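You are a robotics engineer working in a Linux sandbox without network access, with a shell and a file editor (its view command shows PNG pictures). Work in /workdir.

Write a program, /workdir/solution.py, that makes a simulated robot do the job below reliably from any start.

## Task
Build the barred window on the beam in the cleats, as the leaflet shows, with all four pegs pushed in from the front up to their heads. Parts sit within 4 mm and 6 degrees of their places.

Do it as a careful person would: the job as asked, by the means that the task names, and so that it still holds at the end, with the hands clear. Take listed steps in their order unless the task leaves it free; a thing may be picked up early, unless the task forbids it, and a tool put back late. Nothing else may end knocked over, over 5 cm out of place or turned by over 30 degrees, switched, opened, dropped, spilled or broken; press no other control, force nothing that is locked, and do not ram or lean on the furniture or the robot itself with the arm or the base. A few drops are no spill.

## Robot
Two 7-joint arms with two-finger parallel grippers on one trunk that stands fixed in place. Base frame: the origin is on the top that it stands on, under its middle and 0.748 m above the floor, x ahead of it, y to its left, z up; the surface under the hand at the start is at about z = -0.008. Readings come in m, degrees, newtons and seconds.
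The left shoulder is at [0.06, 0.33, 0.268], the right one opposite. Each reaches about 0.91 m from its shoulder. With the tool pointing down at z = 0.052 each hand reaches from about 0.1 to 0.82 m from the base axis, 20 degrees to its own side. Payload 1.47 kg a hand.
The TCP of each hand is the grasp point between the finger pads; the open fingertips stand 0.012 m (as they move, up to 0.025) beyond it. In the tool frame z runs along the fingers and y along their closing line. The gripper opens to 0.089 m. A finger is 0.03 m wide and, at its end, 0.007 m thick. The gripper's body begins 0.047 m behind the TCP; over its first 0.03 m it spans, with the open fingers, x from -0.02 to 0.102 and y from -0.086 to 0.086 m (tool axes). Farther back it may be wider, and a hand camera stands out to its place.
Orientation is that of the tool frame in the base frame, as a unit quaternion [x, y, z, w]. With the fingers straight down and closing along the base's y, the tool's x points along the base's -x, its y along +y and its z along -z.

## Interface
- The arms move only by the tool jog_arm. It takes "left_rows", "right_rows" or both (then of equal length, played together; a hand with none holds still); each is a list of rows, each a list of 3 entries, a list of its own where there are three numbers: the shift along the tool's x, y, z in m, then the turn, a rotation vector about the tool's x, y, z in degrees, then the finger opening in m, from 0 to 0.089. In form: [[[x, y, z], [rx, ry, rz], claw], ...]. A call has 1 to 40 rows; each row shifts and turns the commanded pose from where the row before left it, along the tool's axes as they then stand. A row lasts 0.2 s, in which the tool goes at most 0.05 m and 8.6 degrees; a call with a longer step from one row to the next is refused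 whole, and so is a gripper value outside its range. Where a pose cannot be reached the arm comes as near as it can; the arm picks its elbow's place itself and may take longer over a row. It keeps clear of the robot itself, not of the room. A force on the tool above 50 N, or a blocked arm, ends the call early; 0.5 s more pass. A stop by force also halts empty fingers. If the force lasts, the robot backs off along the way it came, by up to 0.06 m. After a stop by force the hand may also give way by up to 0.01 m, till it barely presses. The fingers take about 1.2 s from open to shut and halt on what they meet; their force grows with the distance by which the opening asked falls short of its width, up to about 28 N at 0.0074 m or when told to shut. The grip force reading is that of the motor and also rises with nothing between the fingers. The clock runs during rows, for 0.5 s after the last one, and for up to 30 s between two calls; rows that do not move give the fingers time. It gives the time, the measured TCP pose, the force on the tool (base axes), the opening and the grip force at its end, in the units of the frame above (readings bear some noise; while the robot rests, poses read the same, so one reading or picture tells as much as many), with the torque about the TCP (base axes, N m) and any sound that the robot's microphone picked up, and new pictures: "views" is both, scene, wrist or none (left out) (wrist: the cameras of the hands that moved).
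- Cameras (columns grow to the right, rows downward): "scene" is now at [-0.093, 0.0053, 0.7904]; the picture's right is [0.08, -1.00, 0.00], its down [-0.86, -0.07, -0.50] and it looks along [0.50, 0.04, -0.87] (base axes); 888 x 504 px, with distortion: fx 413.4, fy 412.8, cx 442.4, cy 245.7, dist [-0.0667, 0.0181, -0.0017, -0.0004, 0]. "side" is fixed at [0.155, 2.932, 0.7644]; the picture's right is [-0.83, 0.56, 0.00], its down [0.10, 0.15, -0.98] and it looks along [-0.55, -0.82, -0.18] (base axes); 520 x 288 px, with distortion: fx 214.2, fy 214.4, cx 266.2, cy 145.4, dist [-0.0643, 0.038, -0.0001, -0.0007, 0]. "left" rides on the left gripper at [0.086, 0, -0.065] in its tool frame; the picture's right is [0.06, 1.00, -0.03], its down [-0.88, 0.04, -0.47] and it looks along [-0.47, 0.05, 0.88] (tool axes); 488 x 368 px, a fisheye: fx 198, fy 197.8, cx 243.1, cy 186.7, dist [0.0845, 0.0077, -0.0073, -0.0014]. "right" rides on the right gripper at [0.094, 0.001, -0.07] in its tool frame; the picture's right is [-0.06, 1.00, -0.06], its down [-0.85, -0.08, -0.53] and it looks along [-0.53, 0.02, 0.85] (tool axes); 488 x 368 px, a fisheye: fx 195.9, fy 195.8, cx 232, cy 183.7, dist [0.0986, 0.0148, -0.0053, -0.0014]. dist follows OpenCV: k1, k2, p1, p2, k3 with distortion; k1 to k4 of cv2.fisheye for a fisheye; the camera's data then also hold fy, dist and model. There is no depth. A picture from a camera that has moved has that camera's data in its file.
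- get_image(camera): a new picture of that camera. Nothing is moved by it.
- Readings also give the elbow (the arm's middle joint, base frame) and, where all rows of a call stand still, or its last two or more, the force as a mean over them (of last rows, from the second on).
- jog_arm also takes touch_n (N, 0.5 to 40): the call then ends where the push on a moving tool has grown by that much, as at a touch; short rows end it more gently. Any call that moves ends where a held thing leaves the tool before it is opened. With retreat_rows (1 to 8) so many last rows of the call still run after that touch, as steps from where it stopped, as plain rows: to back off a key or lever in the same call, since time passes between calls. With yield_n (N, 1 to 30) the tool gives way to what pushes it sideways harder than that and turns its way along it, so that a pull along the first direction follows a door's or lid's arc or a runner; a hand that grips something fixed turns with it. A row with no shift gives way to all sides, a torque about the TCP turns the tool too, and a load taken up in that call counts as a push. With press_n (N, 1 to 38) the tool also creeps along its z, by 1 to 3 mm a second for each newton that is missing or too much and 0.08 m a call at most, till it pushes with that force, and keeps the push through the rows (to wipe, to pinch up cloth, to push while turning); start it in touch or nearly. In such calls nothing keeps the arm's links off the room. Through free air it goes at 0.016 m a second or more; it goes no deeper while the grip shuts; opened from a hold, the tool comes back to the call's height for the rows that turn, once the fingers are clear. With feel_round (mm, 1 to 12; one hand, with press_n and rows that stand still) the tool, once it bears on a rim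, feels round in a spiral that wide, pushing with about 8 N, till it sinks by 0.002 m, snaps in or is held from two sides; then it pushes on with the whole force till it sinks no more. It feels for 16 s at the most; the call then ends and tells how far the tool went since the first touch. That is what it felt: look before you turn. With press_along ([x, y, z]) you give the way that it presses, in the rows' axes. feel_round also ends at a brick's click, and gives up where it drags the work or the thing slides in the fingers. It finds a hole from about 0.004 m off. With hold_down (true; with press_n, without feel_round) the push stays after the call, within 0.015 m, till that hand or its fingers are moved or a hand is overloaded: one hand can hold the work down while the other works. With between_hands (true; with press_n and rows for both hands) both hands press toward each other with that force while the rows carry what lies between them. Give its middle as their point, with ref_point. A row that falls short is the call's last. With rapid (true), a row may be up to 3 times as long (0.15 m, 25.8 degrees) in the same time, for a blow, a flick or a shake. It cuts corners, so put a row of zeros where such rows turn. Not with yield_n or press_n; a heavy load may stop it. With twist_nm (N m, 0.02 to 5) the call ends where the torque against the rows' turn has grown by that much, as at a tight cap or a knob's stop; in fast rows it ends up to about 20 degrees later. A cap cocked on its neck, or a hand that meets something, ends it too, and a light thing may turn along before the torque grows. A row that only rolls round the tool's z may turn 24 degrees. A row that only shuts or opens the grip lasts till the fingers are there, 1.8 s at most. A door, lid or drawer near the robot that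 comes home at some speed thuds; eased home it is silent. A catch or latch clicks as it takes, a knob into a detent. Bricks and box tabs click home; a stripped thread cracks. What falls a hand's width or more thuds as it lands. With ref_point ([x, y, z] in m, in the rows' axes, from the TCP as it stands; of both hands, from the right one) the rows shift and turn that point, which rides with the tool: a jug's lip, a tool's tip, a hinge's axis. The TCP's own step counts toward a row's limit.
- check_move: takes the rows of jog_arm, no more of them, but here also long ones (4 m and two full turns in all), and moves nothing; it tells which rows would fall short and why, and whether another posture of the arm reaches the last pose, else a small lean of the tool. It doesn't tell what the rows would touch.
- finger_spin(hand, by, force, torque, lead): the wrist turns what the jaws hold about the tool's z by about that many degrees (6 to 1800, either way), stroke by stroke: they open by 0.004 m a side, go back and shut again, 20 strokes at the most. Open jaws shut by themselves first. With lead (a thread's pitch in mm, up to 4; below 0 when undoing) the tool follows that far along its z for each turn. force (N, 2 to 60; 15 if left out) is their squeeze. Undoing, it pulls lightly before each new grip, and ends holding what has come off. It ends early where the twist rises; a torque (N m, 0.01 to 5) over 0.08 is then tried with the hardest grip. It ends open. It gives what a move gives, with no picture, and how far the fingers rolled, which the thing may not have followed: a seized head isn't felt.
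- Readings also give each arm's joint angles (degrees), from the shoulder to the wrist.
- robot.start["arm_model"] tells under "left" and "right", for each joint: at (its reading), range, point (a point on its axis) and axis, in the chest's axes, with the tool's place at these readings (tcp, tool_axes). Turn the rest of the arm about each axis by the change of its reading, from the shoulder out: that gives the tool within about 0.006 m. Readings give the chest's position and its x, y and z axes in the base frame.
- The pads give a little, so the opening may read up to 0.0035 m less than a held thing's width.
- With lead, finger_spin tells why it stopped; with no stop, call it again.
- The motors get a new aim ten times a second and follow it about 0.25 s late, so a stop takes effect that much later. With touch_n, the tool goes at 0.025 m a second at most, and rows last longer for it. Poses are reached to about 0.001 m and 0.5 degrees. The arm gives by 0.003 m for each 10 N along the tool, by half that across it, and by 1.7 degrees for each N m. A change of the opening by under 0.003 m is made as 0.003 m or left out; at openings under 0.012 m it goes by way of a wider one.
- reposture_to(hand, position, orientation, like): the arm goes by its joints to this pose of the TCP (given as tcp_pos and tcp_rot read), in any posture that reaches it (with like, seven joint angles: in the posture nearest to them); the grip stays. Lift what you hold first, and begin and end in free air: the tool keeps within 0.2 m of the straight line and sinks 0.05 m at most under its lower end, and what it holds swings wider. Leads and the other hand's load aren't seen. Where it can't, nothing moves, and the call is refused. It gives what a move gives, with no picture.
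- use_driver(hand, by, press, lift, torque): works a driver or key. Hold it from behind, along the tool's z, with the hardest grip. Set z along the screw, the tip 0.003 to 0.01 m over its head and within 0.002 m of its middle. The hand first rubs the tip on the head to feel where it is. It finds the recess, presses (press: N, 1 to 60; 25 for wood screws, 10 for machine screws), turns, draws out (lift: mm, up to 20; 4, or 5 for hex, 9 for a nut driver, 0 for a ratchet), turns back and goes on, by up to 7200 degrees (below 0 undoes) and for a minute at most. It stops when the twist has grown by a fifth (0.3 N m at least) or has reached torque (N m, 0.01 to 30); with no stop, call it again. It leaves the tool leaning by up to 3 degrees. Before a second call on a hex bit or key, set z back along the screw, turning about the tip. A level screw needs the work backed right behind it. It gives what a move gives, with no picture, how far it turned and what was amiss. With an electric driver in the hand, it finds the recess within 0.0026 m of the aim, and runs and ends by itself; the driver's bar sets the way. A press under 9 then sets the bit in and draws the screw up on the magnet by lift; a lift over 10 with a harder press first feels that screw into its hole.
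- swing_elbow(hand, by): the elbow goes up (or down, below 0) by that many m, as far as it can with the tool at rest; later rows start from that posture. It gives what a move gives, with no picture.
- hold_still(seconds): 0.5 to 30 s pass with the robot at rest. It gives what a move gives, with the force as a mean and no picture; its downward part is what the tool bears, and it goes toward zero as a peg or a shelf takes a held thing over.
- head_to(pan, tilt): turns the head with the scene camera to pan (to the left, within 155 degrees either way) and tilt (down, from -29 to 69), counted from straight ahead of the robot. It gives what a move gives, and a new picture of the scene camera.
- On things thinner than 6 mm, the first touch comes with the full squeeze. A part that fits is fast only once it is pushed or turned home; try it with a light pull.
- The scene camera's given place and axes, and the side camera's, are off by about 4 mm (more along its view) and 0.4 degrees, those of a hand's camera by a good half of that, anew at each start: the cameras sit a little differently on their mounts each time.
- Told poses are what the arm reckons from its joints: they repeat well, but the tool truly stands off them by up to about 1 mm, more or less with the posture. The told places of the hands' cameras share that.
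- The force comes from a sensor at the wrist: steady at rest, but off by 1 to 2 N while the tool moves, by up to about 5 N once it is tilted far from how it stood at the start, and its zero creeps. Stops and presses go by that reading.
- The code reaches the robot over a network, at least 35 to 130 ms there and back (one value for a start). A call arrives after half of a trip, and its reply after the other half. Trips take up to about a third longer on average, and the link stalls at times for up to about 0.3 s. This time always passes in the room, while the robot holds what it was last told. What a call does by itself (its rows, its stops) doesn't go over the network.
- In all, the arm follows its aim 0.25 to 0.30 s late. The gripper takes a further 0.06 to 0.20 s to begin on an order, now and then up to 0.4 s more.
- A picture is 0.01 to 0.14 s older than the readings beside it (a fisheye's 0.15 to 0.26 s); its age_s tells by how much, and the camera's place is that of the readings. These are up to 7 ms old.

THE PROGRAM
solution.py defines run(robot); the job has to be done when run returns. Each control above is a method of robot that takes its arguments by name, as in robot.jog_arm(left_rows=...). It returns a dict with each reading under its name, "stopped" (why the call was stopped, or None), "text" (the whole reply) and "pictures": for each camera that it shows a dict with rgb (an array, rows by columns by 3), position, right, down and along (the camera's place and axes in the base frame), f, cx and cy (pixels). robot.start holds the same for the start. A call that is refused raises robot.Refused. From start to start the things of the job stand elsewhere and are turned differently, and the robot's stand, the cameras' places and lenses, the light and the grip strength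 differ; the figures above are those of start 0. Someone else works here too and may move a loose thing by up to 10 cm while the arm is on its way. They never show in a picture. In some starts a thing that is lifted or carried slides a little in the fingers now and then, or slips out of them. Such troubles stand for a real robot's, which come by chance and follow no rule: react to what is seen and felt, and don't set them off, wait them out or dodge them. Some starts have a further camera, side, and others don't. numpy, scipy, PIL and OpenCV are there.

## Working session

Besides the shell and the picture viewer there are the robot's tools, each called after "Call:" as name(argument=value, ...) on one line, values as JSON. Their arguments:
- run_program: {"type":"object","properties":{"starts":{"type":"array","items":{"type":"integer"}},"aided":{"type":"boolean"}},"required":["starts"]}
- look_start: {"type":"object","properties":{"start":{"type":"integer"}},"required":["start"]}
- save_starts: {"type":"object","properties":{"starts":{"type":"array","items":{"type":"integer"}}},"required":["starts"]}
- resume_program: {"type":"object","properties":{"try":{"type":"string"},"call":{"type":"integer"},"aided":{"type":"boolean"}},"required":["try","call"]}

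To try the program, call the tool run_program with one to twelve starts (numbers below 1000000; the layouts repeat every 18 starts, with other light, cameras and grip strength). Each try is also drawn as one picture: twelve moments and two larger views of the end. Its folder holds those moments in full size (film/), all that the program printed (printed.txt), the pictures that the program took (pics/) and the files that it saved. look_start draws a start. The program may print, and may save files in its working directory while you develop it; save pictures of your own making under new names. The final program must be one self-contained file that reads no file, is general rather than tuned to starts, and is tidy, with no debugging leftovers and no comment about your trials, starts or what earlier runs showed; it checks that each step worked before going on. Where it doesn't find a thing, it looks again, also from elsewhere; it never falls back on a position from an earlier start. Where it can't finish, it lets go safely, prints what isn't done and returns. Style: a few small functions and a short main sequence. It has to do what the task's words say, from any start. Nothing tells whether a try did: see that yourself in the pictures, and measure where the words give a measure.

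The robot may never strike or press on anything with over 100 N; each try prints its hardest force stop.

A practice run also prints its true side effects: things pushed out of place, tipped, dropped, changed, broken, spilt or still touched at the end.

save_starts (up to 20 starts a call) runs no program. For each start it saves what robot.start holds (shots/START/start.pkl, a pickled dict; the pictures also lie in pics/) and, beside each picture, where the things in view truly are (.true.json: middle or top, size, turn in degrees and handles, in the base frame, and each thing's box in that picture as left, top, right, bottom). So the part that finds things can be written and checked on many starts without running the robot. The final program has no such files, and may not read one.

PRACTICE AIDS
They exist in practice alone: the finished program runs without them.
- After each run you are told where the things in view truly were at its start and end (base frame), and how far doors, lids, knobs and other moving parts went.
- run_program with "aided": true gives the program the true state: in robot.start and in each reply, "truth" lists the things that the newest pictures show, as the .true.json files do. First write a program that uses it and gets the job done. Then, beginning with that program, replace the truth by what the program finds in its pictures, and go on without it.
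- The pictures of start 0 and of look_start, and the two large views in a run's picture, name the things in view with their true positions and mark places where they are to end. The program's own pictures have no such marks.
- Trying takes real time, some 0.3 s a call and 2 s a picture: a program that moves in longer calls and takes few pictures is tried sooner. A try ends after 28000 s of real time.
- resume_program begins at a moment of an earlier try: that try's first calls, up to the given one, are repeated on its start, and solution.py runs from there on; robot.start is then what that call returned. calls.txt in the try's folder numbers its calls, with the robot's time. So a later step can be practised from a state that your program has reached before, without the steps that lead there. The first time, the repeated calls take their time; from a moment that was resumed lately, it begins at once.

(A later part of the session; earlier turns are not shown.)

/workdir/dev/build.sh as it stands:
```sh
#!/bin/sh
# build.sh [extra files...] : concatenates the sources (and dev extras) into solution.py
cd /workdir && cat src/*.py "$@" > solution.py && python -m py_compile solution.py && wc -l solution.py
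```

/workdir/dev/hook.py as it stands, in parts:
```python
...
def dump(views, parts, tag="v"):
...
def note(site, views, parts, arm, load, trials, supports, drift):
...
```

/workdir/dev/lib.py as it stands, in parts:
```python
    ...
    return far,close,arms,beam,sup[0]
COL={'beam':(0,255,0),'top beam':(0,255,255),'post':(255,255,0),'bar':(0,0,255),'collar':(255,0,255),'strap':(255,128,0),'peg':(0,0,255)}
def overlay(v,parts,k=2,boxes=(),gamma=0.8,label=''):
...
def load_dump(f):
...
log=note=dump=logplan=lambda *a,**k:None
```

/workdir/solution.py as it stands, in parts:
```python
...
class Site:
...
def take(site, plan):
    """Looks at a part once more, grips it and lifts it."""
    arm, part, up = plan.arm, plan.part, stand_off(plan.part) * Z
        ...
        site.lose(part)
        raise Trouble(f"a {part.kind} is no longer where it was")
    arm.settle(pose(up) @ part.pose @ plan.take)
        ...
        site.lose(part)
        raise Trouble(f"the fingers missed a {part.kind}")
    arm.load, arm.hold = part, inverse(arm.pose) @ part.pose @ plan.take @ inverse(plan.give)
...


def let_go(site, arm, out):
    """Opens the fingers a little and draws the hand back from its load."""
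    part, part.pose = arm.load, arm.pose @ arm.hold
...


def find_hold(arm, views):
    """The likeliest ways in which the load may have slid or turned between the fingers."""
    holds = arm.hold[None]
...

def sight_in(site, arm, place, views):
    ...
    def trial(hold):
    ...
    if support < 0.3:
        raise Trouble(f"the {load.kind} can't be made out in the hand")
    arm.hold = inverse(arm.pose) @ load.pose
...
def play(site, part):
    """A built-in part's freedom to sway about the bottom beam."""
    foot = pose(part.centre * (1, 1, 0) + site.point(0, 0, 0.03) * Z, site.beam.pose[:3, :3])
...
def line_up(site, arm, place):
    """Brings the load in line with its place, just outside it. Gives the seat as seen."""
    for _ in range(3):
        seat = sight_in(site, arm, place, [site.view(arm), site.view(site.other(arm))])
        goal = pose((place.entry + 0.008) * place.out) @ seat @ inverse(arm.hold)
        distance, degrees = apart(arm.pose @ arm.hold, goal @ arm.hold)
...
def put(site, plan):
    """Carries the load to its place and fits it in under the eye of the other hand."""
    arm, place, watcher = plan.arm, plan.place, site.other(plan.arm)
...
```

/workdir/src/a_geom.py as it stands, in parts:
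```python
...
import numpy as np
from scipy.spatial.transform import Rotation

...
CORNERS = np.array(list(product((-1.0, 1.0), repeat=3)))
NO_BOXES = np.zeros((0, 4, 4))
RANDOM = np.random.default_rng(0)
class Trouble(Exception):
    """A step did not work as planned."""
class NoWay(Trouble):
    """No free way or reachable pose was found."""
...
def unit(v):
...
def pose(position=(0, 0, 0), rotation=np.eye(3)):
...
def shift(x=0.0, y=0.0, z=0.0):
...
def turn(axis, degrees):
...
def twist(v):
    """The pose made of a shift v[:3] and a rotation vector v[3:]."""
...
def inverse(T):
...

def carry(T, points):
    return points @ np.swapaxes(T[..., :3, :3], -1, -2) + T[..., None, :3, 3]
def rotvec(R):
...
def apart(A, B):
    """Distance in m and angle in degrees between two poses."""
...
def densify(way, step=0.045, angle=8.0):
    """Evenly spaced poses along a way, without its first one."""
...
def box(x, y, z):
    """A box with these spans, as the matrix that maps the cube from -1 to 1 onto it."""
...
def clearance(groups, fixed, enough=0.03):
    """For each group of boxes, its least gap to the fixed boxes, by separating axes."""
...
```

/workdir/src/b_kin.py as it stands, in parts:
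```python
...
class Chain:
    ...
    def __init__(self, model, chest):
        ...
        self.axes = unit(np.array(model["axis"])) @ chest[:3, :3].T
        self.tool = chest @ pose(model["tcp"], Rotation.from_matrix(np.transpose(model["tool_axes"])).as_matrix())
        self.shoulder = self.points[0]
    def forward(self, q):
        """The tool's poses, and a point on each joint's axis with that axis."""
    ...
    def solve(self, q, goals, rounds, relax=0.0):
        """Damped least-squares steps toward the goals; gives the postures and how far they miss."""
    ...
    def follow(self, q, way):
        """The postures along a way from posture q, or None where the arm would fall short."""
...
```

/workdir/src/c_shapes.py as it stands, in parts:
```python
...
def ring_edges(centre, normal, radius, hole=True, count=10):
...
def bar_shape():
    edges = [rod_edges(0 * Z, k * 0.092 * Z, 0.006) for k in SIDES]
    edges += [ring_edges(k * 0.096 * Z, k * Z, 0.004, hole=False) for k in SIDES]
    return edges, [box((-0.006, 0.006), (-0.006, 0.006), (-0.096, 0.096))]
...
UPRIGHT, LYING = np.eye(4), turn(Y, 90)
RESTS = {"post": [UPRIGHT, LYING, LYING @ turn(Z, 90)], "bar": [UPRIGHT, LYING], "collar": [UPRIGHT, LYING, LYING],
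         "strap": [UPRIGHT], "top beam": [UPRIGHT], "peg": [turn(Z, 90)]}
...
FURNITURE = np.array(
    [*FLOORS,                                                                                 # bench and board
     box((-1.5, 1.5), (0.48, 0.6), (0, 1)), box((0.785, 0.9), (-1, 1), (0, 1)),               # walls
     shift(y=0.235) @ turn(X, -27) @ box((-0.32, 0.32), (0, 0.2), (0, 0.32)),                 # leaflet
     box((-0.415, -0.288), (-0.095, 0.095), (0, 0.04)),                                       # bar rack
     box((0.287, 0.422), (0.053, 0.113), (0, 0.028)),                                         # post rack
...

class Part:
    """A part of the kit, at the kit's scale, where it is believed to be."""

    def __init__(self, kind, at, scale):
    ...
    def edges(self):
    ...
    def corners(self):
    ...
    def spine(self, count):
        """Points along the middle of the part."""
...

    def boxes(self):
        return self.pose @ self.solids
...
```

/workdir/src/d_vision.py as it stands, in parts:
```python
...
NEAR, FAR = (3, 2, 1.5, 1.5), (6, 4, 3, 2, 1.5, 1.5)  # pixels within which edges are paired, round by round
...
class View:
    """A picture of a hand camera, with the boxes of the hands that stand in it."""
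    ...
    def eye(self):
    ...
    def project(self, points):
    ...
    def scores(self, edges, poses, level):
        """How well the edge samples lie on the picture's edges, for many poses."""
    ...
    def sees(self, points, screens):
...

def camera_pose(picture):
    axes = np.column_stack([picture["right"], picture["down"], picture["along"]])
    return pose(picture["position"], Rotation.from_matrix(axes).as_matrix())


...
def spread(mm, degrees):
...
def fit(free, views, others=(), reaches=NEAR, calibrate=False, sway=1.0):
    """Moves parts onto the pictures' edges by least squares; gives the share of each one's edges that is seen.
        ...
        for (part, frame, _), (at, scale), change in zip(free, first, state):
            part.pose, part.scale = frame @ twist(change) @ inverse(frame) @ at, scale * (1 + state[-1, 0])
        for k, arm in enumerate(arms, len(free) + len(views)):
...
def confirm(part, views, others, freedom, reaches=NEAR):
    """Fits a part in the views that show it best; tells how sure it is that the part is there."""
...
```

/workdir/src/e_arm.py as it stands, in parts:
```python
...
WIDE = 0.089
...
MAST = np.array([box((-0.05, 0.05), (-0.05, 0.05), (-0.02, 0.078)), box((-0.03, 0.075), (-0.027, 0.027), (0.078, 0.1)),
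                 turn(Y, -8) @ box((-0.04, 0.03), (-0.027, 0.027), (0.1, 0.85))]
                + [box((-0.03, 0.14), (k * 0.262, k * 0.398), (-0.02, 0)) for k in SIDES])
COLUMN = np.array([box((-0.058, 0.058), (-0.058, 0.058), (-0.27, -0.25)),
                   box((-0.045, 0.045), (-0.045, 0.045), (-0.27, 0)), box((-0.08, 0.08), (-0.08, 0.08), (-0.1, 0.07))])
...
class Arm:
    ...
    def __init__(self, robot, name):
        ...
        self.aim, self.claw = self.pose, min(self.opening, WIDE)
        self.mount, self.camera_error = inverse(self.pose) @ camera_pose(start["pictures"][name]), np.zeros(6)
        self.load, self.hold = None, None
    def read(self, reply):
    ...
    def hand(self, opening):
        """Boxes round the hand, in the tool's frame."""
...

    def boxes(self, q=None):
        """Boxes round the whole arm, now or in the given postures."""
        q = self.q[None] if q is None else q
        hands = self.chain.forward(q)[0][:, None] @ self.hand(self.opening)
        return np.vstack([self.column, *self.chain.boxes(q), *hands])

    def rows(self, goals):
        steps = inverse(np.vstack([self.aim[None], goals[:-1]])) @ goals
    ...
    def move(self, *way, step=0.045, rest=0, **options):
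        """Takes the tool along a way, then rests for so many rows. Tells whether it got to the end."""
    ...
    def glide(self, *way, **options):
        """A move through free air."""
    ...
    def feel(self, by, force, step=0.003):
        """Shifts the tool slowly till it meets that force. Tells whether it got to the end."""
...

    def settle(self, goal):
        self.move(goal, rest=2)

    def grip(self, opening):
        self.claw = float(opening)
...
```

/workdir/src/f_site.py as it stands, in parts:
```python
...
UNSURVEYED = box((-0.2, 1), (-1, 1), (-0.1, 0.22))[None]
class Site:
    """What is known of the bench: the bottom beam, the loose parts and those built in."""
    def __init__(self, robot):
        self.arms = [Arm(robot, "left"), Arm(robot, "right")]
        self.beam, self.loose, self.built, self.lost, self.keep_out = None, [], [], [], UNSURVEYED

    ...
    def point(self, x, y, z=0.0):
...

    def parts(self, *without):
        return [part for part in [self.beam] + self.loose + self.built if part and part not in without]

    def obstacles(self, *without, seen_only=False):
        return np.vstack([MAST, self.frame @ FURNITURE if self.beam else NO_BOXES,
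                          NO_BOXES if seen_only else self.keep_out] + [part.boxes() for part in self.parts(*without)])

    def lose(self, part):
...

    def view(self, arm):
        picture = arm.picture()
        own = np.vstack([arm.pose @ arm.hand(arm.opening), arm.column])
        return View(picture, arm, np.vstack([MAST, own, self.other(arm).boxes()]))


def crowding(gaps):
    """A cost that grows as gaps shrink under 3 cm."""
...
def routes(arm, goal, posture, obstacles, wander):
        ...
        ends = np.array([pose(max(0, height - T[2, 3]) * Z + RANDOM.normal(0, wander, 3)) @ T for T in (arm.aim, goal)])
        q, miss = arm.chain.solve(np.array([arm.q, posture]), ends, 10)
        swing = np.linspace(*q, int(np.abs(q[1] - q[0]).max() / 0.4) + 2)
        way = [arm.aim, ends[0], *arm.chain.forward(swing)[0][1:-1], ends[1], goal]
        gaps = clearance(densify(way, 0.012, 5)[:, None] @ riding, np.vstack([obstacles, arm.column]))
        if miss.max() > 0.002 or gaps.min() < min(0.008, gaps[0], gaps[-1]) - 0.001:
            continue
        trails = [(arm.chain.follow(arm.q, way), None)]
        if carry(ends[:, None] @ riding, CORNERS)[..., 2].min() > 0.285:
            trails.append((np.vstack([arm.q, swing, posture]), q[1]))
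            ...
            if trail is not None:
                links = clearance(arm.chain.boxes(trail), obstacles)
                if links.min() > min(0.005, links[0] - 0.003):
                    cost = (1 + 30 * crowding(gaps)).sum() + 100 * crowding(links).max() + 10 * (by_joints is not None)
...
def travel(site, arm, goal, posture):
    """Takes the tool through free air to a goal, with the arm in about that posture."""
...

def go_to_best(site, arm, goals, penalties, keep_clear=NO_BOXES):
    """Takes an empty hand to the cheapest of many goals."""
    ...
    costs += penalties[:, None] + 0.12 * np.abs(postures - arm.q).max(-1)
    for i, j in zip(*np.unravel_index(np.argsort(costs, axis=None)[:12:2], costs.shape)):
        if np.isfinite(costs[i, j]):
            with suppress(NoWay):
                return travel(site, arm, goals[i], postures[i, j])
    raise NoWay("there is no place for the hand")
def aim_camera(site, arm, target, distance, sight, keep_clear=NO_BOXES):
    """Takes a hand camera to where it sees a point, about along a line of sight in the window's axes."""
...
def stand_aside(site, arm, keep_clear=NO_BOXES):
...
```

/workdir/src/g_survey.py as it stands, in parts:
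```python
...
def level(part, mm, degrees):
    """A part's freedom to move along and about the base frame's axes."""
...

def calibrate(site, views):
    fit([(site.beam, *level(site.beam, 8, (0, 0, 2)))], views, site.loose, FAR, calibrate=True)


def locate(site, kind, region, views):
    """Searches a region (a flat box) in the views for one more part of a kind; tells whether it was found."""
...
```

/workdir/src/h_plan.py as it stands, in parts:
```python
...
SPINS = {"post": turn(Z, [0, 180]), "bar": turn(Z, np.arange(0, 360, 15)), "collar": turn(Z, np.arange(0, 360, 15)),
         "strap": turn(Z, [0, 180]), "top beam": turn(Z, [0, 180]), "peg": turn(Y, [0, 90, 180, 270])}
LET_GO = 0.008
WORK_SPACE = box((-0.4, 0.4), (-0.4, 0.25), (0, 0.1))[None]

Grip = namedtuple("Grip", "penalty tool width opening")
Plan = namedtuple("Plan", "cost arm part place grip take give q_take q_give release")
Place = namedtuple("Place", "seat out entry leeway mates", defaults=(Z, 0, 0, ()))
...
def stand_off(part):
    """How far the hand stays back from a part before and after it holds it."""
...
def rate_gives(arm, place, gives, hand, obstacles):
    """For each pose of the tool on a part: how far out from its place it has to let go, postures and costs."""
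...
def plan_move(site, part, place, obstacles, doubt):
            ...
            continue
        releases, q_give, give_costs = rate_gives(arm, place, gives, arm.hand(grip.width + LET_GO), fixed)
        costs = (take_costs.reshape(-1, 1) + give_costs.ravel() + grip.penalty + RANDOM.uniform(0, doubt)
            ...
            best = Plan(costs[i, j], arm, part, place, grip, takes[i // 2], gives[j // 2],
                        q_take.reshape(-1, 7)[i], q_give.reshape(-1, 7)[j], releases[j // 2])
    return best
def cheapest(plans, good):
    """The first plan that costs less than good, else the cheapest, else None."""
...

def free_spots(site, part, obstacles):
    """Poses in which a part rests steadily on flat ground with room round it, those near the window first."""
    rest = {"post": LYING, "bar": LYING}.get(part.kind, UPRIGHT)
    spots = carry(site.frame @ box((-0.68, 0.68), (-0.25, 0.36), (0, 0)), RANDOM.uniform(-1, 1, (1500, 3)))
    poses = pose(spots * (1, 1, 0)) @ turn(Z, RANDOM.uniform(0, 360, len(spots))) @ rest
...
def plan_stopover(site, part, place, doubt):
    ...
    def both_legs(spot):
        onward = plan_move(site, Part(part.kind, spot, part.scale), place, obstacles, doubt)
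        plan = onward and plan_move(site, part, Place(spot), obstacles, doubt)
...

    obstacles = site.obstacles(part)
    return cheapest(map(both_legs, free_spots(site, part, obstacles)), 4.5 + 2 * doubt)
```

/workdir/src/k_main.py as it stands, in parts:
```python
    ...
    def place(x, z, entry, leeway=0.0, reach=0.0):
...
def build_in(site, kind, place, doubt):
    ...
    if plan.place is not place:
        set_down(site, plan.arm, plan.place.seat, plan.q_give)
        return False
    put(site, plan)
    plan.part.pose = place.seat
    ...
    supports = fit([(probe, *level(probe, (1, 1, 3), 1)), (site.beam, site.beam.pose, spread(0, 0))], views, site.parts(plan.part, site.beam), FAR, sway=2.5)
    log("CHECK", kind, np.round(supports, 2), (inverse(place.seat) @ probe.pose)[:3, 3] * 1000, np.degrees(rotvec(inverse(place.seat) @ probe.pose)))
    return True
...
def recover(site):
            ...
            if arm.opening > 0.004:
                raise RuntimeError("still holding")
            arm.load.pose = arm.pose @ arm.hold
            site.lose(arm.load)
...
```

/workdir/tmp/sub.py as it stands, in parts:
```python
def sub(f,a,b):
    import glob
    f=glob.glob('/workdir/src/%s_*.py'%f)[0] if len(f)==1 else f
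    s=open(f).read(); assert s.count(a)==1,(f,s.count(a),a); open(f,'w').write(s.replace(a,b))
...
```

View /workdir/tmp/m.png

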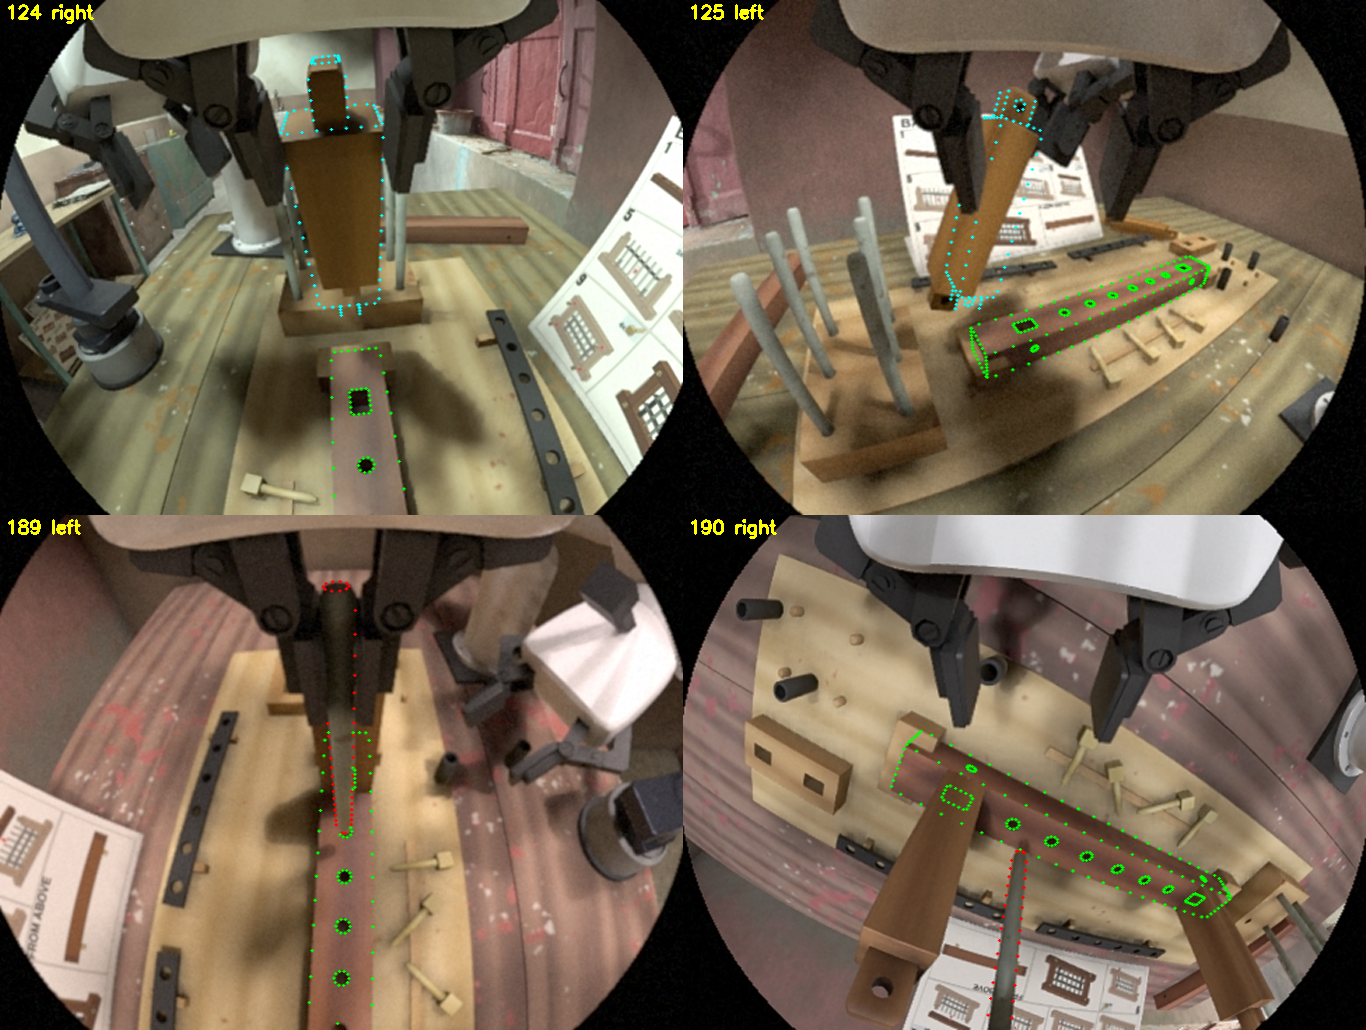

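```bash
cd /workdir && python - <<'E'
exec(open('/workdir/tmp/sub.py').read())
# geometry
sub('a',"def carry(T, points):",'''def tidy(T):
    """The same pose without the rounding errors in its rotation."""
    return pose(T[:3, 3], Rotation.from_matrix(T[:3, :3]).as_matrix())


def carry(T, points):''')
sub('d',"part.pose, part.scale = frame @ twist(change) @ inverse(frame) @ at, scale","part.pose, part.scale = tidy(frame @ twist(change) @ inverse(frame) @ at), scale")
redef('d','camera_pose','''
def camera_pose(picture):
    return tidy(pose(picture["position"], np.column_stack([picture["right"], picture["down"], picture["along"]])))
''')
sub('b','pose(model["tcp"], Rotation.from_matrix(np.transpose(model["tool_axes"])).as_matrix())','tidy(pose(model["tcp"], np.transpose(model["tool_axes"])))')
# leaflet
sub('c',"     shift(y=0.235) @ turn(X, -27) @ box((-0.32, 0.32), (0, 0.2), (0, 0.32)),                 # leaflet\n","")
sub('c',"\n\nclass Part:",'''

def leaflet(middle, half):
    return shift(middle, 0.24) @ turn(X, -27) @ box((-half, half), (0, 0.2), (0, 0.32))[None]


class Part:''')
sub('c',"    def boxes(self):",'''    def moved(self, to):
        return Part(self.kind, to, self.scale)

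    def boxes(self):''')
sub('f',"self.beam, self.loose, self.built, self.lost, self.keep_out = None, [], [], [], UNSURVEYED","self.beam, self.loose, self.built, self.lost = None, [], [], []\n        self.leaflet, self.keep_out = leaflet(0, 0.33), UNSURVEYED")
sub('f',"site.frame @ FURNITURE if" if 0 else "self.frame @ FURNITURE if self.beam","self.frame @ np.vstack([FURNITURE, self.leaflet]) if self.beam")
sub('g',"def locate(site,",'''def find_leaflet(site, views):
    """Finds where along the back of the board the white leaflet stands."""
    xs = np.arange(-0.4, 0.401, 0.01)
    points = carry(site.frame @ shift(y=0.262) @ turn(X, -28), np.array(list(product(xs, [0], np.arange(0.02, 0.2, 0.01)))))
    white, count = 0, 1
    for view in views:
        seen, grey = view.sees(points, NO_BOXES), view.picture["rgb"].min(2)
        u, v = np.rint(view.project(points)[0].T * seen).astype(int)
        white += (seen * grey[v, u] / np.percentile(grey, 98)).reshape(len(xs), -1).sum(1)
        count += seen.reshape(len(xs), -1).sum(1)
    site.leaflet = leaflet(xs[np.convolve(white / count, np.ones(45), "same").argmax()], 0.24)


def locate(site,''')
sub('g',"    calibrate(site, views)\n    for bar in","    calibrate(site, views)\n    find_leaflet(site, views)\n    for bar in")
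# routes: rise only as far as the arm can
sub('f',"""        q, miss = arm.chain.solve(np.array([arm.q, posture]), ends, 10)
""","""        q, miss = arm.chain.solve(np.array([arm.q, posture]), ends, 10)
        for _ in range(3):
            ends[:, :2, 3] += 0.06 * unit((arm.chain.shoulder - ends[:, :3, 3])[:, :2]) * (height > 0) * (
                np.where(q[:, 3:4] < 0.7, 1, 0) - ((q[:, 3] > 2.9) & (miss > 0.001))[:, None])
            q, miss = arm.chain.solve(np.array([arm.q, posture]), ends, 10)
""")
redef('f','routes','''
def raised(arm, ends, postures, height, wander):
    """Poses and postures over the two ends of a way, drawn toward the shoulder where the arm would be stretched."""
    rise = np.maximum(0, height - ends[:, 2:3, 3])
    ends = pose(rise * Z + RANDOM.normal(0, wander, (2, 3))) @ ends
    for _ in range(4):
        q, miss = arm.chain.solve(postures, ends, 10)
        stretched = (q[:, 3:4] < 0.7) & (rise > 0)
        if not stretched.any():
            break
        ends = pose(0.05 * stretched * unit((arm.chain.shoulder - ends[:, :3, 3]) * (1, 1, 0))) @ ends
    return ends, q, miss.max() < 0.002 and not stretched.any()


def routes(arm, goal, posture, obstacles, wander):
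    """Ways that rise, swing over and come down to the goal with the arm and its load clear, best first.

    Where the swing is high above everything, it may go by the joints to the posture given with it.
    """
    riding, found = arm.hand(arm.opening), []
    if arm.load:
        riding = np.vstack([riding] + [pose(-sag * goal[2, :3]) @ arm.hold @ arm.load.solids for sag in (0, 0.02)])
    for height in (0, 0.1, 0.18, 0.26, 0.33, 0.38, 0.44, 0.5):
        ends, q, reached = raised(arm, np.array([arm.aim, goal]), np.array([arm.q, posture]), height, wander)
        swing = np.linspace(*q, int(np.abs(q[1] - q[0]).max() / 0.4) + 2)
        way = [arm.aim, ends[0], *arm.chain.forward(swing)[0][1:-1], ends[1], goal]
        gaps = clearance(densify(way, 0.012, 5)[:, None] @ riding, np.vstack([obstacles, arm.column]))
        if not reached or gaps.min() < min(0.008, gaps[0], gaps[-1]) - 0.001:
            continue
        trails = [(arm.chain.follow(arm.q, way), None)]
        if carry(ends[:, None] @ riding, CORNERS)[..., 2].min() > 0.285:
            trails.append((np.vstack([arm.q, swing, posture]), q[1]))
        for trail, by_joints in trails:
            links = -np.ones(1) if trail is None else clearance(arm.chain.boxes(trail), obstacles)
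            if trail is not None and links.min() > min(0.005, links[0] - 0.003):
                cost = (1 + 30 * crowding(gaps)).sum() + 100 * crowding(links).max() + 10 * (by_joints is not None)
                found.append((cost + 150 * np.abs(trail[-1] - posture).max() ** 2, way, by_joints))
    return sorted(found, key=lambda route: route[0])
''')
sub('f','''            links = -np.ones(1) if trail is None else clearance(arm.chain.boxes(trail), obstacles)
            if trail is not None and links.min()''','''            links = clearance(arm.chain.boxes(trail), obstacles)
            if links.min()''')
sub('f',"        trails = [(arm.chain.follow(arm.q, way), None)]\n","        trails = [(trail, None) for trail in [arm.chain.follow(arm.q, way)] if trail is not None]\n")
s=open('src/e_arm.py').read(); i=s.index('    def settle'); j=s.index('    def grip'); open('src/e_arm.py','w').write(s[:i]+s[j:])
sub('h',"Part(part.kind, spot, part.scale)","part.moved(spot)")
sub('h',"def free_spots(site, part, obstacles):","def free_spots(site, part, rest, obstacles):")
sub('h','''    rest = {"post": LYING, "bar": LYING}.get(part.kind, UPRIGHT)\n''',"")
sub('h',"""    obstacles = site.obstacles(part)
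    return cheapest(map(both_legs, free_spots(site, part, obstacles))""","""    obstacles, rest = site.obstacles(part), LYING if part.kind in ("post", "bar") else UPRIGHT
    return cheapest(map(both_legs, free_spots(site, part, rest, obstacles))""")
sub('h',"q_take q_give release\")","q_take q_give\")")
sub('h',"q_give.reshape(-1, 7)[j], releases[j // 2])","q_give.reshape(-1, 7)[j])")
sub('h',"releases, q_give, give_costs = rate_gives","_, q_give, give_costs = rate_gives")
E
cat > src/i_work.py <<'E'


# ---------------------------------------------------------------- handling a part

def take(site, plan):
    """Looks at a part once more, grips it and lifts it."""
    arm, part, up = plan.arm, plan.part, stand_off(plan.part) * Z
    stand_aside(site, site.other(arm), arm.boxes(np.linspace(plan.q_take, plan.q_give, 4)))
    arm.grip(plan.grip.opening)
    travel(site, arm, pose(up) @ part.pose @ plan.take, plan.q_take)
    was = part.pose
    views = [site.view(arm)]
    score = confirm(part, views, site.parts(part), level(part, (3, 3, 0.5), (0.2, 0.2, 3)), FAR)
    log("take", part.kind, round(score, 2), ((part.pose - was)[:3, 3] * 1000).round(1), round(apart(was, part.pose)[1], 1)); dump(views, [part], "t")
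    if score < 0.3:
        site.lose(part)
        raise Trouble(f"a {part.kind} is no longer where it was")
    arm.glide(pose(up) @ part.pose @ plan.take)
    if not arm.feel(-up, 6, 0.004):
        arm.move(shift(z=0.001) @ arm.aim)
    if apart(arm.pose, part.pose @ plan.take)[0] < 0.005:
        arm.grip(0)
    if not -0.004 < arm.opening - plan.grip.width < 0.003:
        arm.grip(plan.grip.opening)
        arm.feel(up, 10, 0.005)
        site.lose(part)
        raise Trouble(f"the fingers missed a {part.kind}")
    arm.load, arm.hold = part, inverse(arm.pose) @ part.pose @ plan.take @ inverse(plan.give)
    arm.glide(pose(up) @ arm.aim, step=0.012)


def let_go(arm, out):
    """Opens the fingers a little and draws the hand back from its load."""
    part, arm.load = arm.load, None
    part.pose = arm.pose @ arm.hold
    arm.grip(min(arm.opening + LET_GO, WIDE))
    arm.move(pose(stand_off(part) * out) @ arm.aim, step=0.012, rest=1)


def bring(site, arm, place, doubt=0.0):
    """Carries the load, as it is now held, to a little way outside a place."""
    gives, obstacles = SPINS[arm.load.kind] @ inverse(arm.hold), np.vstack([site.obstacles(arm.load), site.other(arm).column])
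    _, postures, costs = rate_gives(arm, place, gives, arm.hand(arm.opening + LET_GO), obstacles)
    costs += 0.08 * np.abs(postures - arm.q).max(-1) + RANDOM.uniform(0, doubt, costs.shape)
    for i, j in best_few(costs):
        with suppress(NoWay):
            arm.hold, reserved = inverse(gives[i]), arm.boxes(np.linspace(arm.q, postures[i, j], 4))
            if clearance(site.other(arm).boxes()[None, len(COLUMN):], reserved)[0] < 0.03:
                stand_aside(site, site.other(arm), reserved)
            travel(site, arm, pose((place.entry + HOVER) * place.out) @ place.seat @ gives[i], postures[i, j])
            return postures[i, j]
    raise NoWay(f"the {arm.load.kind} can't be brought to its place as it is held")


def set_down(site, arm, spot):
    bring(site, arm, Place(spot))
    arm.feel(-(HOVER + 0.01) * Z, 4, 0.002)
    let_go(arm, Z)


def put_aside(site, arm):
    """Sets the load down wherever there is room for it."""
    for rest in RESTS[arm.load.kind][::-1]:
        for spot in free_spots(site, arm.load, rest, site.obstacles(arm.load)):
            with suppress(NoWay):
                return set_down(site, arm, spot)
    raise NoWay(f"there is no room to set a {arm.load.kind} down")


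# ---------------------------------------------------------------- fitting a part in

def find_hold(arm, hold, views):
    """The likeliest ways in which the load may have slid or turned between the fingers."""
    holds = hold[None]
    for children, scatter in ((6000, 1), (80, 0.25), (80, 0.1)):
        steps = RANDOM.normal(0, scatter, (len(holds), children, 6)) * spread((10, 0.5, 13), (0, 14, 0))
        brood = (twist(steps * RANDOM.choice([0.1, 1], steps.shape)) @ holds[:, None]).reshape(-1, 4, 4)
        holds = brood[np.argsort(-sum(view.scores(arm.load.edges[::2], arm.pose @ brood, 0) for view in views))]
        holds = holds[np.sort(np.unique(np.floor(holds[:, (0, 2), 3] / 0.008), axis=0, return_index=True)[1])[:25]]
    return [hold, *holds[:4]]


def play(site, part):
    """A built-in part's freedom to sway about the bottom beam."""
    foot = pose(part.centre * (1, 1, 0) + site.point(0, 0, 0.03) * Z, site.beam.pose[:3, :3])
    return foot, {"beam": spread(0, 0), "top beam": spread(1, 0.3)}.get(part.kind, spread((0.3, 0.3, 0.5), 0.5))


def fit_beside(site, part, freedom, mates, views, stands_for):
    """Fits a part together with the bottom beam and its mates. Gives its support, itself and the mates as seen."""
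    seen = [mate.moved(mate.pose) for mate in (site.beam, *mates)]
    free = [(part, *freedom)] + [(mate, *play(site, mate)) for mate in seen]
    return fit(free, views, site.parts(stands_for, site.beam, *mates), FAR, sway=2.5)[0], part, seen[1:]


def sight_in(site, arm, place):
    """Sees with both hands' cameras how the load is held. Gives the seat, shifted to where its mates' tops are."""
    views, hold = [site.view(arm), site.view(site.other(arm))], arm.hold
    for _ in range(3):
        trials = [fit_beside(site, arm.load.moved(arm.pose @ guess), (arm.pose, spread((3, 1, 3), (0.7, 4, 0.7))),
                             place.mates, views, arm.load) for guess in find_hold(arm, hold, views)]
        support, load, mates = max(trials, key=lambda trial: trial[0] - 0.08 * (apart(trial[1].pose, arm.pose @ arm.hold)[0] > 0.004))
        hold = inverse(arm.pose) @ load.pose
        if support > 0.6:
            break
    mouth = shift(*place.seat[:2, 3], site.point(0, 0, 0.21)[2])
    drifts = [(mate.pose @ inverse(was.pose) @ mouth - mouth)[:3, 3] for mate, was in zip(mates, place.mates)]
    note(site, views, [load, site.beam, *mates], arm, load, [t[0] for t in trials], [], np.array(drifts or [0 * Z]))
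    if support < 0.35:
        raise Trouble(f"the {load.kind} can't be made out in the hand")
    arm.hold = hold
    return pose(np.mean(drifts or [0 * Z], 0)) @ place.seat


def watch(site, arm, place, posture):
    """Takes the other hand's camera to where it sees the load meet its place."""
    watcher, load = site.other(arm), arm.load
    leading = (carry(place.seat, load.corners) @ place.out).min() - place.seat[:3, 3] @ place.out
    aim_camera(site, watcher, place.seat[:3, 3] + (place.entry + leading) * place.out, 0.19 + 0.4 * load.corners[:, 0].max(),
               (0.7 * np.sign(watcher.chain.shoulder[1]), 0.7, -0.65), arm.boxes(posture[None]))


def line_up(site, arm, place):
    """Brings the load in line with its place, just outside it.

    Gives the tool's pose for letting go, or None if the load has slid too far for the hand to stay where it is.
    """
    for _ in range(3):
        before = arm.hold
        seat = sight_in(site, arm, place)
        give = inverse(arm.hold)
        releases, _, costs = rate_gives(arm, place, give[None], arm.hand(arm.opening + LET_GO), site.obstacles(arm.load))
        if np.isinf(costs).all() or apart(inverse(before), give)[0] > 0.015 or apart(before, arm.hold)[1] > 5:
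            return None
        outside = pose((place.entry + 0.008) * place.out) @ seat
        distance, degrees = apart(arm.pose @ arm.hold, outside)
        arm.glide(outside @ give, rest=2)
        if distance < 0.004 and degrees < 2:
            break
    return pose(releases[0] * place.out) @ seat @ give


def slide_in(arm, out, goal):
    """Pushes the load in till the tool is at the goal, feeling round if it stalls. Tells whether it got there."""
    def to_go():
        return (arm.pose - goal)[:3, 3] @ out

    for _ in range(2):
        arm.feel(-(to_go() + 0.001) * out, 8, 0.002)
        log("to go", round(to_go() * 1000, 1))
        if to_go() < 0.003:
            return True
        arm.move(arm.aim, rest=2, press_n=10, feel_round=4, press_along=(-out @ arm.aim[:3, :3]).tolist())
        arm.aim = pose(arm.pose[:3, 3], arm.aim[:3, :3])
    return to_go() < 0.003


def put_in(site, arm, place):
    """Carries the load to its place and fits it in under the eye of the other hand."""
    for attempt in range(5):
        watch(site, arm, place, bring(site, arm, place, 0.2 * attempt))
        goal = line_up(site, arm, place)
        if goal is not None:
            outside = arm.aim
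            if slide_in(arm, place.out, goal):
                return let_go(arm, place.out)
            arm.glide(pose(place.out * ((outside - arm.aim)[:3, 3] @ place.out + 0.02)) @ arm.aim, step=0.008)
    raise Trouble(f"a {arm.load.kind} would not go in")
E
python - <<'E'
exec(open('/workdir/tmp/sub.py').read())
sub('h',"LET_GO = 0.008\n","LET_GO, HOVER = 0.008, 0.032\n")
sub('f',"def go_to_best(",'''def best_few(costs):
    """The indices of a few cheap goals, each with its better posture."""
    return [(i, costs[i].argmin()) for i in np.argsort(costs.min(1))[:6] if np.isfinite(costs[i].min())]


def go_to_best(''')
sub('f','''    for i, j in zip(*np.unravel_index(np.argsort(costs, axis=None)[:12:2], costs.shape)):
        if np.isfinite(costs[i, j]):
            with suppress(NoWay):
                return travel(site, arm, goals[i], postures[i, j])''','''    for i, j in best_few(costs):
        with suppress(NoWay):
            return travel(site, arm, goals[i], postures[i, j])''')
redef('e','boxes','''
    def boxes(self, q=None):
        """Boxes round the whole arm with its load, now or in the given postures."""
        q = self.q[None] if q is None else q
        riding = np.vstack([self.hand(self.opening), self.hold @ self.load.solids if self.load else NO_BOXES])
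        return np.vstack([self.column, *self.chain.boxes(q), *(self.chain.forward(q)[0][:, None] @ riding)])
''')
redef('f','view','''
    def view(self, arm):
        picture, other = arm.picture(), self.other(arm)
        bodies = [boxes for each in self.arms for boxes in (each.pose @ each.hand(each.opening), each.column)]
        return View(picture, arm, np.vstack([MAST, *bodies, *other.chain.boxes(other.q[None])]))
''')
redef('f','parts','''
    def parts(self, *without):
        """The parts that are not in a hand."""
        without = [None, *without] + [arm.load for arm in self.arms]
        return [part for part in [self.beam] + self.loose + self.built if part not in without]
''')
sub('k',"set_down(site, plan.arm, plan.place.seat, plan.q_give)\n        return False","set_down(site, plan.arm, plan.place.seat)\n        return False")
sub('k',"set_down(site, plan.arm, plan.place.seat, plan.q_give)","set_down(site, plan.arm, plan.place.seat)")
sub('k',"    put(site, plan)","    put_in(site, plan.arm, place)")
sub('k','''                raise RuntimeError("still holding")
''','''                put_aside(site, arm)
                continue
''')
sub('k','''(inverse(place.seat) @ probe.pose)[:3, 3] * 1000, np.degrees(rotvec(inverse(place.seat) @ probe.pose)))''','''((inverse(place.seat) @ probe.pose)[:3, 3] * 1000).round(1), np.degrees(rotvec(inverse(place.seat) @ probe.pose)).round(1)); dump(views, [probe, site.beam], "c")''')
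E
cat > tmp/th.py <<'E'
# in-hand recovery test on dumps
exec(open('/workdir/dev/lib.py').read())
rng=np.random.default_rng(1)
for f in sys.argv[2:]:
    views,parts,allp,tools=load_dump(f); load=parts[0]
    site=Site.__new__(Site); site.beam=parts[1]; site.built=[p for p in allp[1:] if abs((inverse(site.beam.pose)@p.pose)[1,3])<0.04 and abs((inverse(site.beam.pose)@p.pose)[0,3])<0.2]; site.loose=[]
    arm=views[0].arm; arm.pose=tools[arm.name][0]; arm.load=load; views[1].arm.load=None; site.arms=[arm,views[1].arm]; site.view=lambda a:views[a is not arm]
    true=inverse(arm.pose)@load.pose; res=[]; t=time.time()
    for k in range(int(sys.argv[1])):
        big=0.3 if load.kind in('collar','peg','strap') else 1
        arm.hold=twist(np.r_[rng.uniform(-.01,.01)*big,0,rng.uniform(-.025,.025)*big,0,np.radians(rng.uniform(-25,25))*(k%2),0])@true
        try: sight_in(site,arm,Place(load.pose)); res.append('%.1f'%(1000*np.linalg.norm(carry(arm.hold,load.spine(5))-carry(true,load.spine(5)),axis=1).max()))
        except Trouble: res.append('--')
    print(f,load.kind,*res,'%.1fs'%((time.time()-t)/len(res)),flush=True)
E
export OMP_NUM_THREADS=1; (python tmp/th.py 10 runs/012_start2/v_0131.pkl runs/011_start12/v_0096.pkl & python tmp/th.py 10 runs/012_start31/v_01{57,90}.pkl; wait); dev/build.sh dev/hook.py
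```

```text
runs/012_start31/v_0157.pkl post 0.0 0.1 0.2 0.0 0.3 0.4 0.3 0.4 0.1 0.1 0.2s
runs/012_start2/v_0131.pkl post 0.1 0.0 0.1 0.1 0.1 0.1 0.1 0.0 0.1 0.1 0.2s
runs/012_start31/v_0190.pkl bar 11.2 0.1 13.4 2.7 10.3 10.4 13.2 0.2 0.1 10.9 0.2s
runs/011_start12/v_0096.pkl post 0.1 0.1 0.1 1.3 1.3 0.1 0.1 1.3 1.3 0.1 0.2s
1483 solution.py
```

```bash
cd /workdir && python - <<'E'
exec(open('/workdir/tmp/sub.py').read())
redef('i','find_hold','''
def slid_holds(arm, hold, views):
    """The likeliest ways in which the load may have slid or turned between the fingers."""
    holds = hold[None]
    for children, scatter in ((6000, 1), (80, 0.25), (80, 0.1)):
        steps = RANDOM.normal(0, scatter, (len(holds), children, 6)) * spread((10, 0.5, 13), (0, 14, 0))
        brood = (twist(steps * RANDOM.choice([0.1, 1], steps.shape)) @ holds[:, None]).reshape(-1, 4, 4)
        holds = brood[np.argsort(-sum(view.scores(arm.load.edges[::2], arm.pose @ brood, 0) for view in views))]
        holds = holds[np.sort(np.unique(np.floor(holds[:, (0, 2), 3] / 0.008), axis=0, return_index=True)[1])[:25]]
    return [hold, *holds[:4]]


def lengthwise_holds(arm, hold, views):
    """The likeliest holds that differ only by a slide along the load, which few of its edges show."""
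    along, edges = np.eye(3)[np.ptp(arm.load.corners, axis=0).argmax()], arm.load.edges
    holds = hold @ pose(np.outer(np.arange(-0.04, 0.04, 0.0007), along))
    scores = sum(view.scores(edges[np.abs(edges[:, 3:6] @ along) < 0.9], arm.pose @ holds, 1) for view in views)
    peaks = np.flatnonzero(scores == maximum_filter1d(scores, 13))
    return [hold, *holds[peaks[np.argsort(-scores[peaks])[:4]]]]
''')
redef('i','sight_in','''
def sight_in(site, arm, place):
    """Sees with both hands' cameras how the load is held. Gives the seat, shifted to where its mates' tops are."""
    def trial(guess):
        load = arm.load.moved(arm.pose @ guess)
        support, mates = fit_beside(site, load, (arm.pose, spread((3, 1, 3), (0.7, 4, 0.7))), place.mates, views)
        return support - min(0.03, 3 * apart(load.pose, arm.pose @ arm.hold)[0]), inverse(arm.pose) @ load.pose, mates

    views, hold = [site.view(arm), site.view(site.other(arm))], arm.hold
    for guesses in (slid_holds, lengthwise_holds) * 2:
        support, hold, mates = max(map(trial, guesses(arm, hold, views)), key=lambda found: found[0])
    mouth = shift(*place.seat[:2, 3], site.point(0, 0, 0.21)[2])
    drifts = [(mate.pose @ inverse(was.pose) @ mouth - mouth)[:3, 3] for mate, was in zip(mates, place.mates)]
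    note(site, views, [arm.load.moved(arm.pose @ hold), site.beam, *mates], arm, arm.load.moved(arm.pose @ hold), support, [], np.array(drifts or [0 * Z]))
    if support < 0.35:
        raise Trouble(f"the {arm.load.kind} can't be made out in the hand")
    arm.hold = hold
    return pose(np.mean(drifts or [0 * Z], 0)) @ place.seat
''')
redef('i','fit_beside','''
def fit_beside(site, part, freedom, mates, views):
    """Fits a part together with the bottom beam and its mates. Gives its support and the mates as seen."""
    seen = [mate.moved(mate.pose) for mate in (site.beam, *mates)]
    free = [(part, *freedom)] + [(mate, *play(site, mate)) for mate in seen]
    return fit(free, views, site.parts(part, site.beam, *mates), FAR, sway=2.5)[0], seen[1:]
''')
sub('a',"from scipy.spatial","from scipy.ndimage import maximum_filter1d\nfrom scipy.spatial")
sub('c',"ring_edges(k * 0.096 * Z, k * Z, 0.004, hole=False) for","ring_edges(k * 0.096 * Z, k * Z, 0.004, hole=False, count=16) for")
E
export OMP_NUM_THREADS=1; (python tmp/th.py 10 runs/012_start2/v_0131.pkl runs/011_start12/v_0096.pkl & python tmp/th.py 10 runs/012_start31/v_01{57,90}.pkl; wait); dev/build.sh dev/hook.py
```

```text
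runs/012_start31/v_0157.pkl post 0.3 0.3 0.3 0.3 0.3 0.4 0.4 0.3 0.4 0.4 0.6s
runs/012_start2/v_0131.pkl post 0.1 0.1 0.1 0.1 0.1 0.1 0.1 0.1 0.1 0.1 0.6s
runs/012_start31/v_0190.pkl bar 0.9 0.8 1.0 1.0 1.0 1.0 1.0 1.0 1.0 0.9 0.5s
runs/011_start12/v_0096.pkl post 0.1 1.2 0.0 1.1 1.2 0.1 0.0 0.1 0.0 0.0 0.6s
1493 solution.py
```

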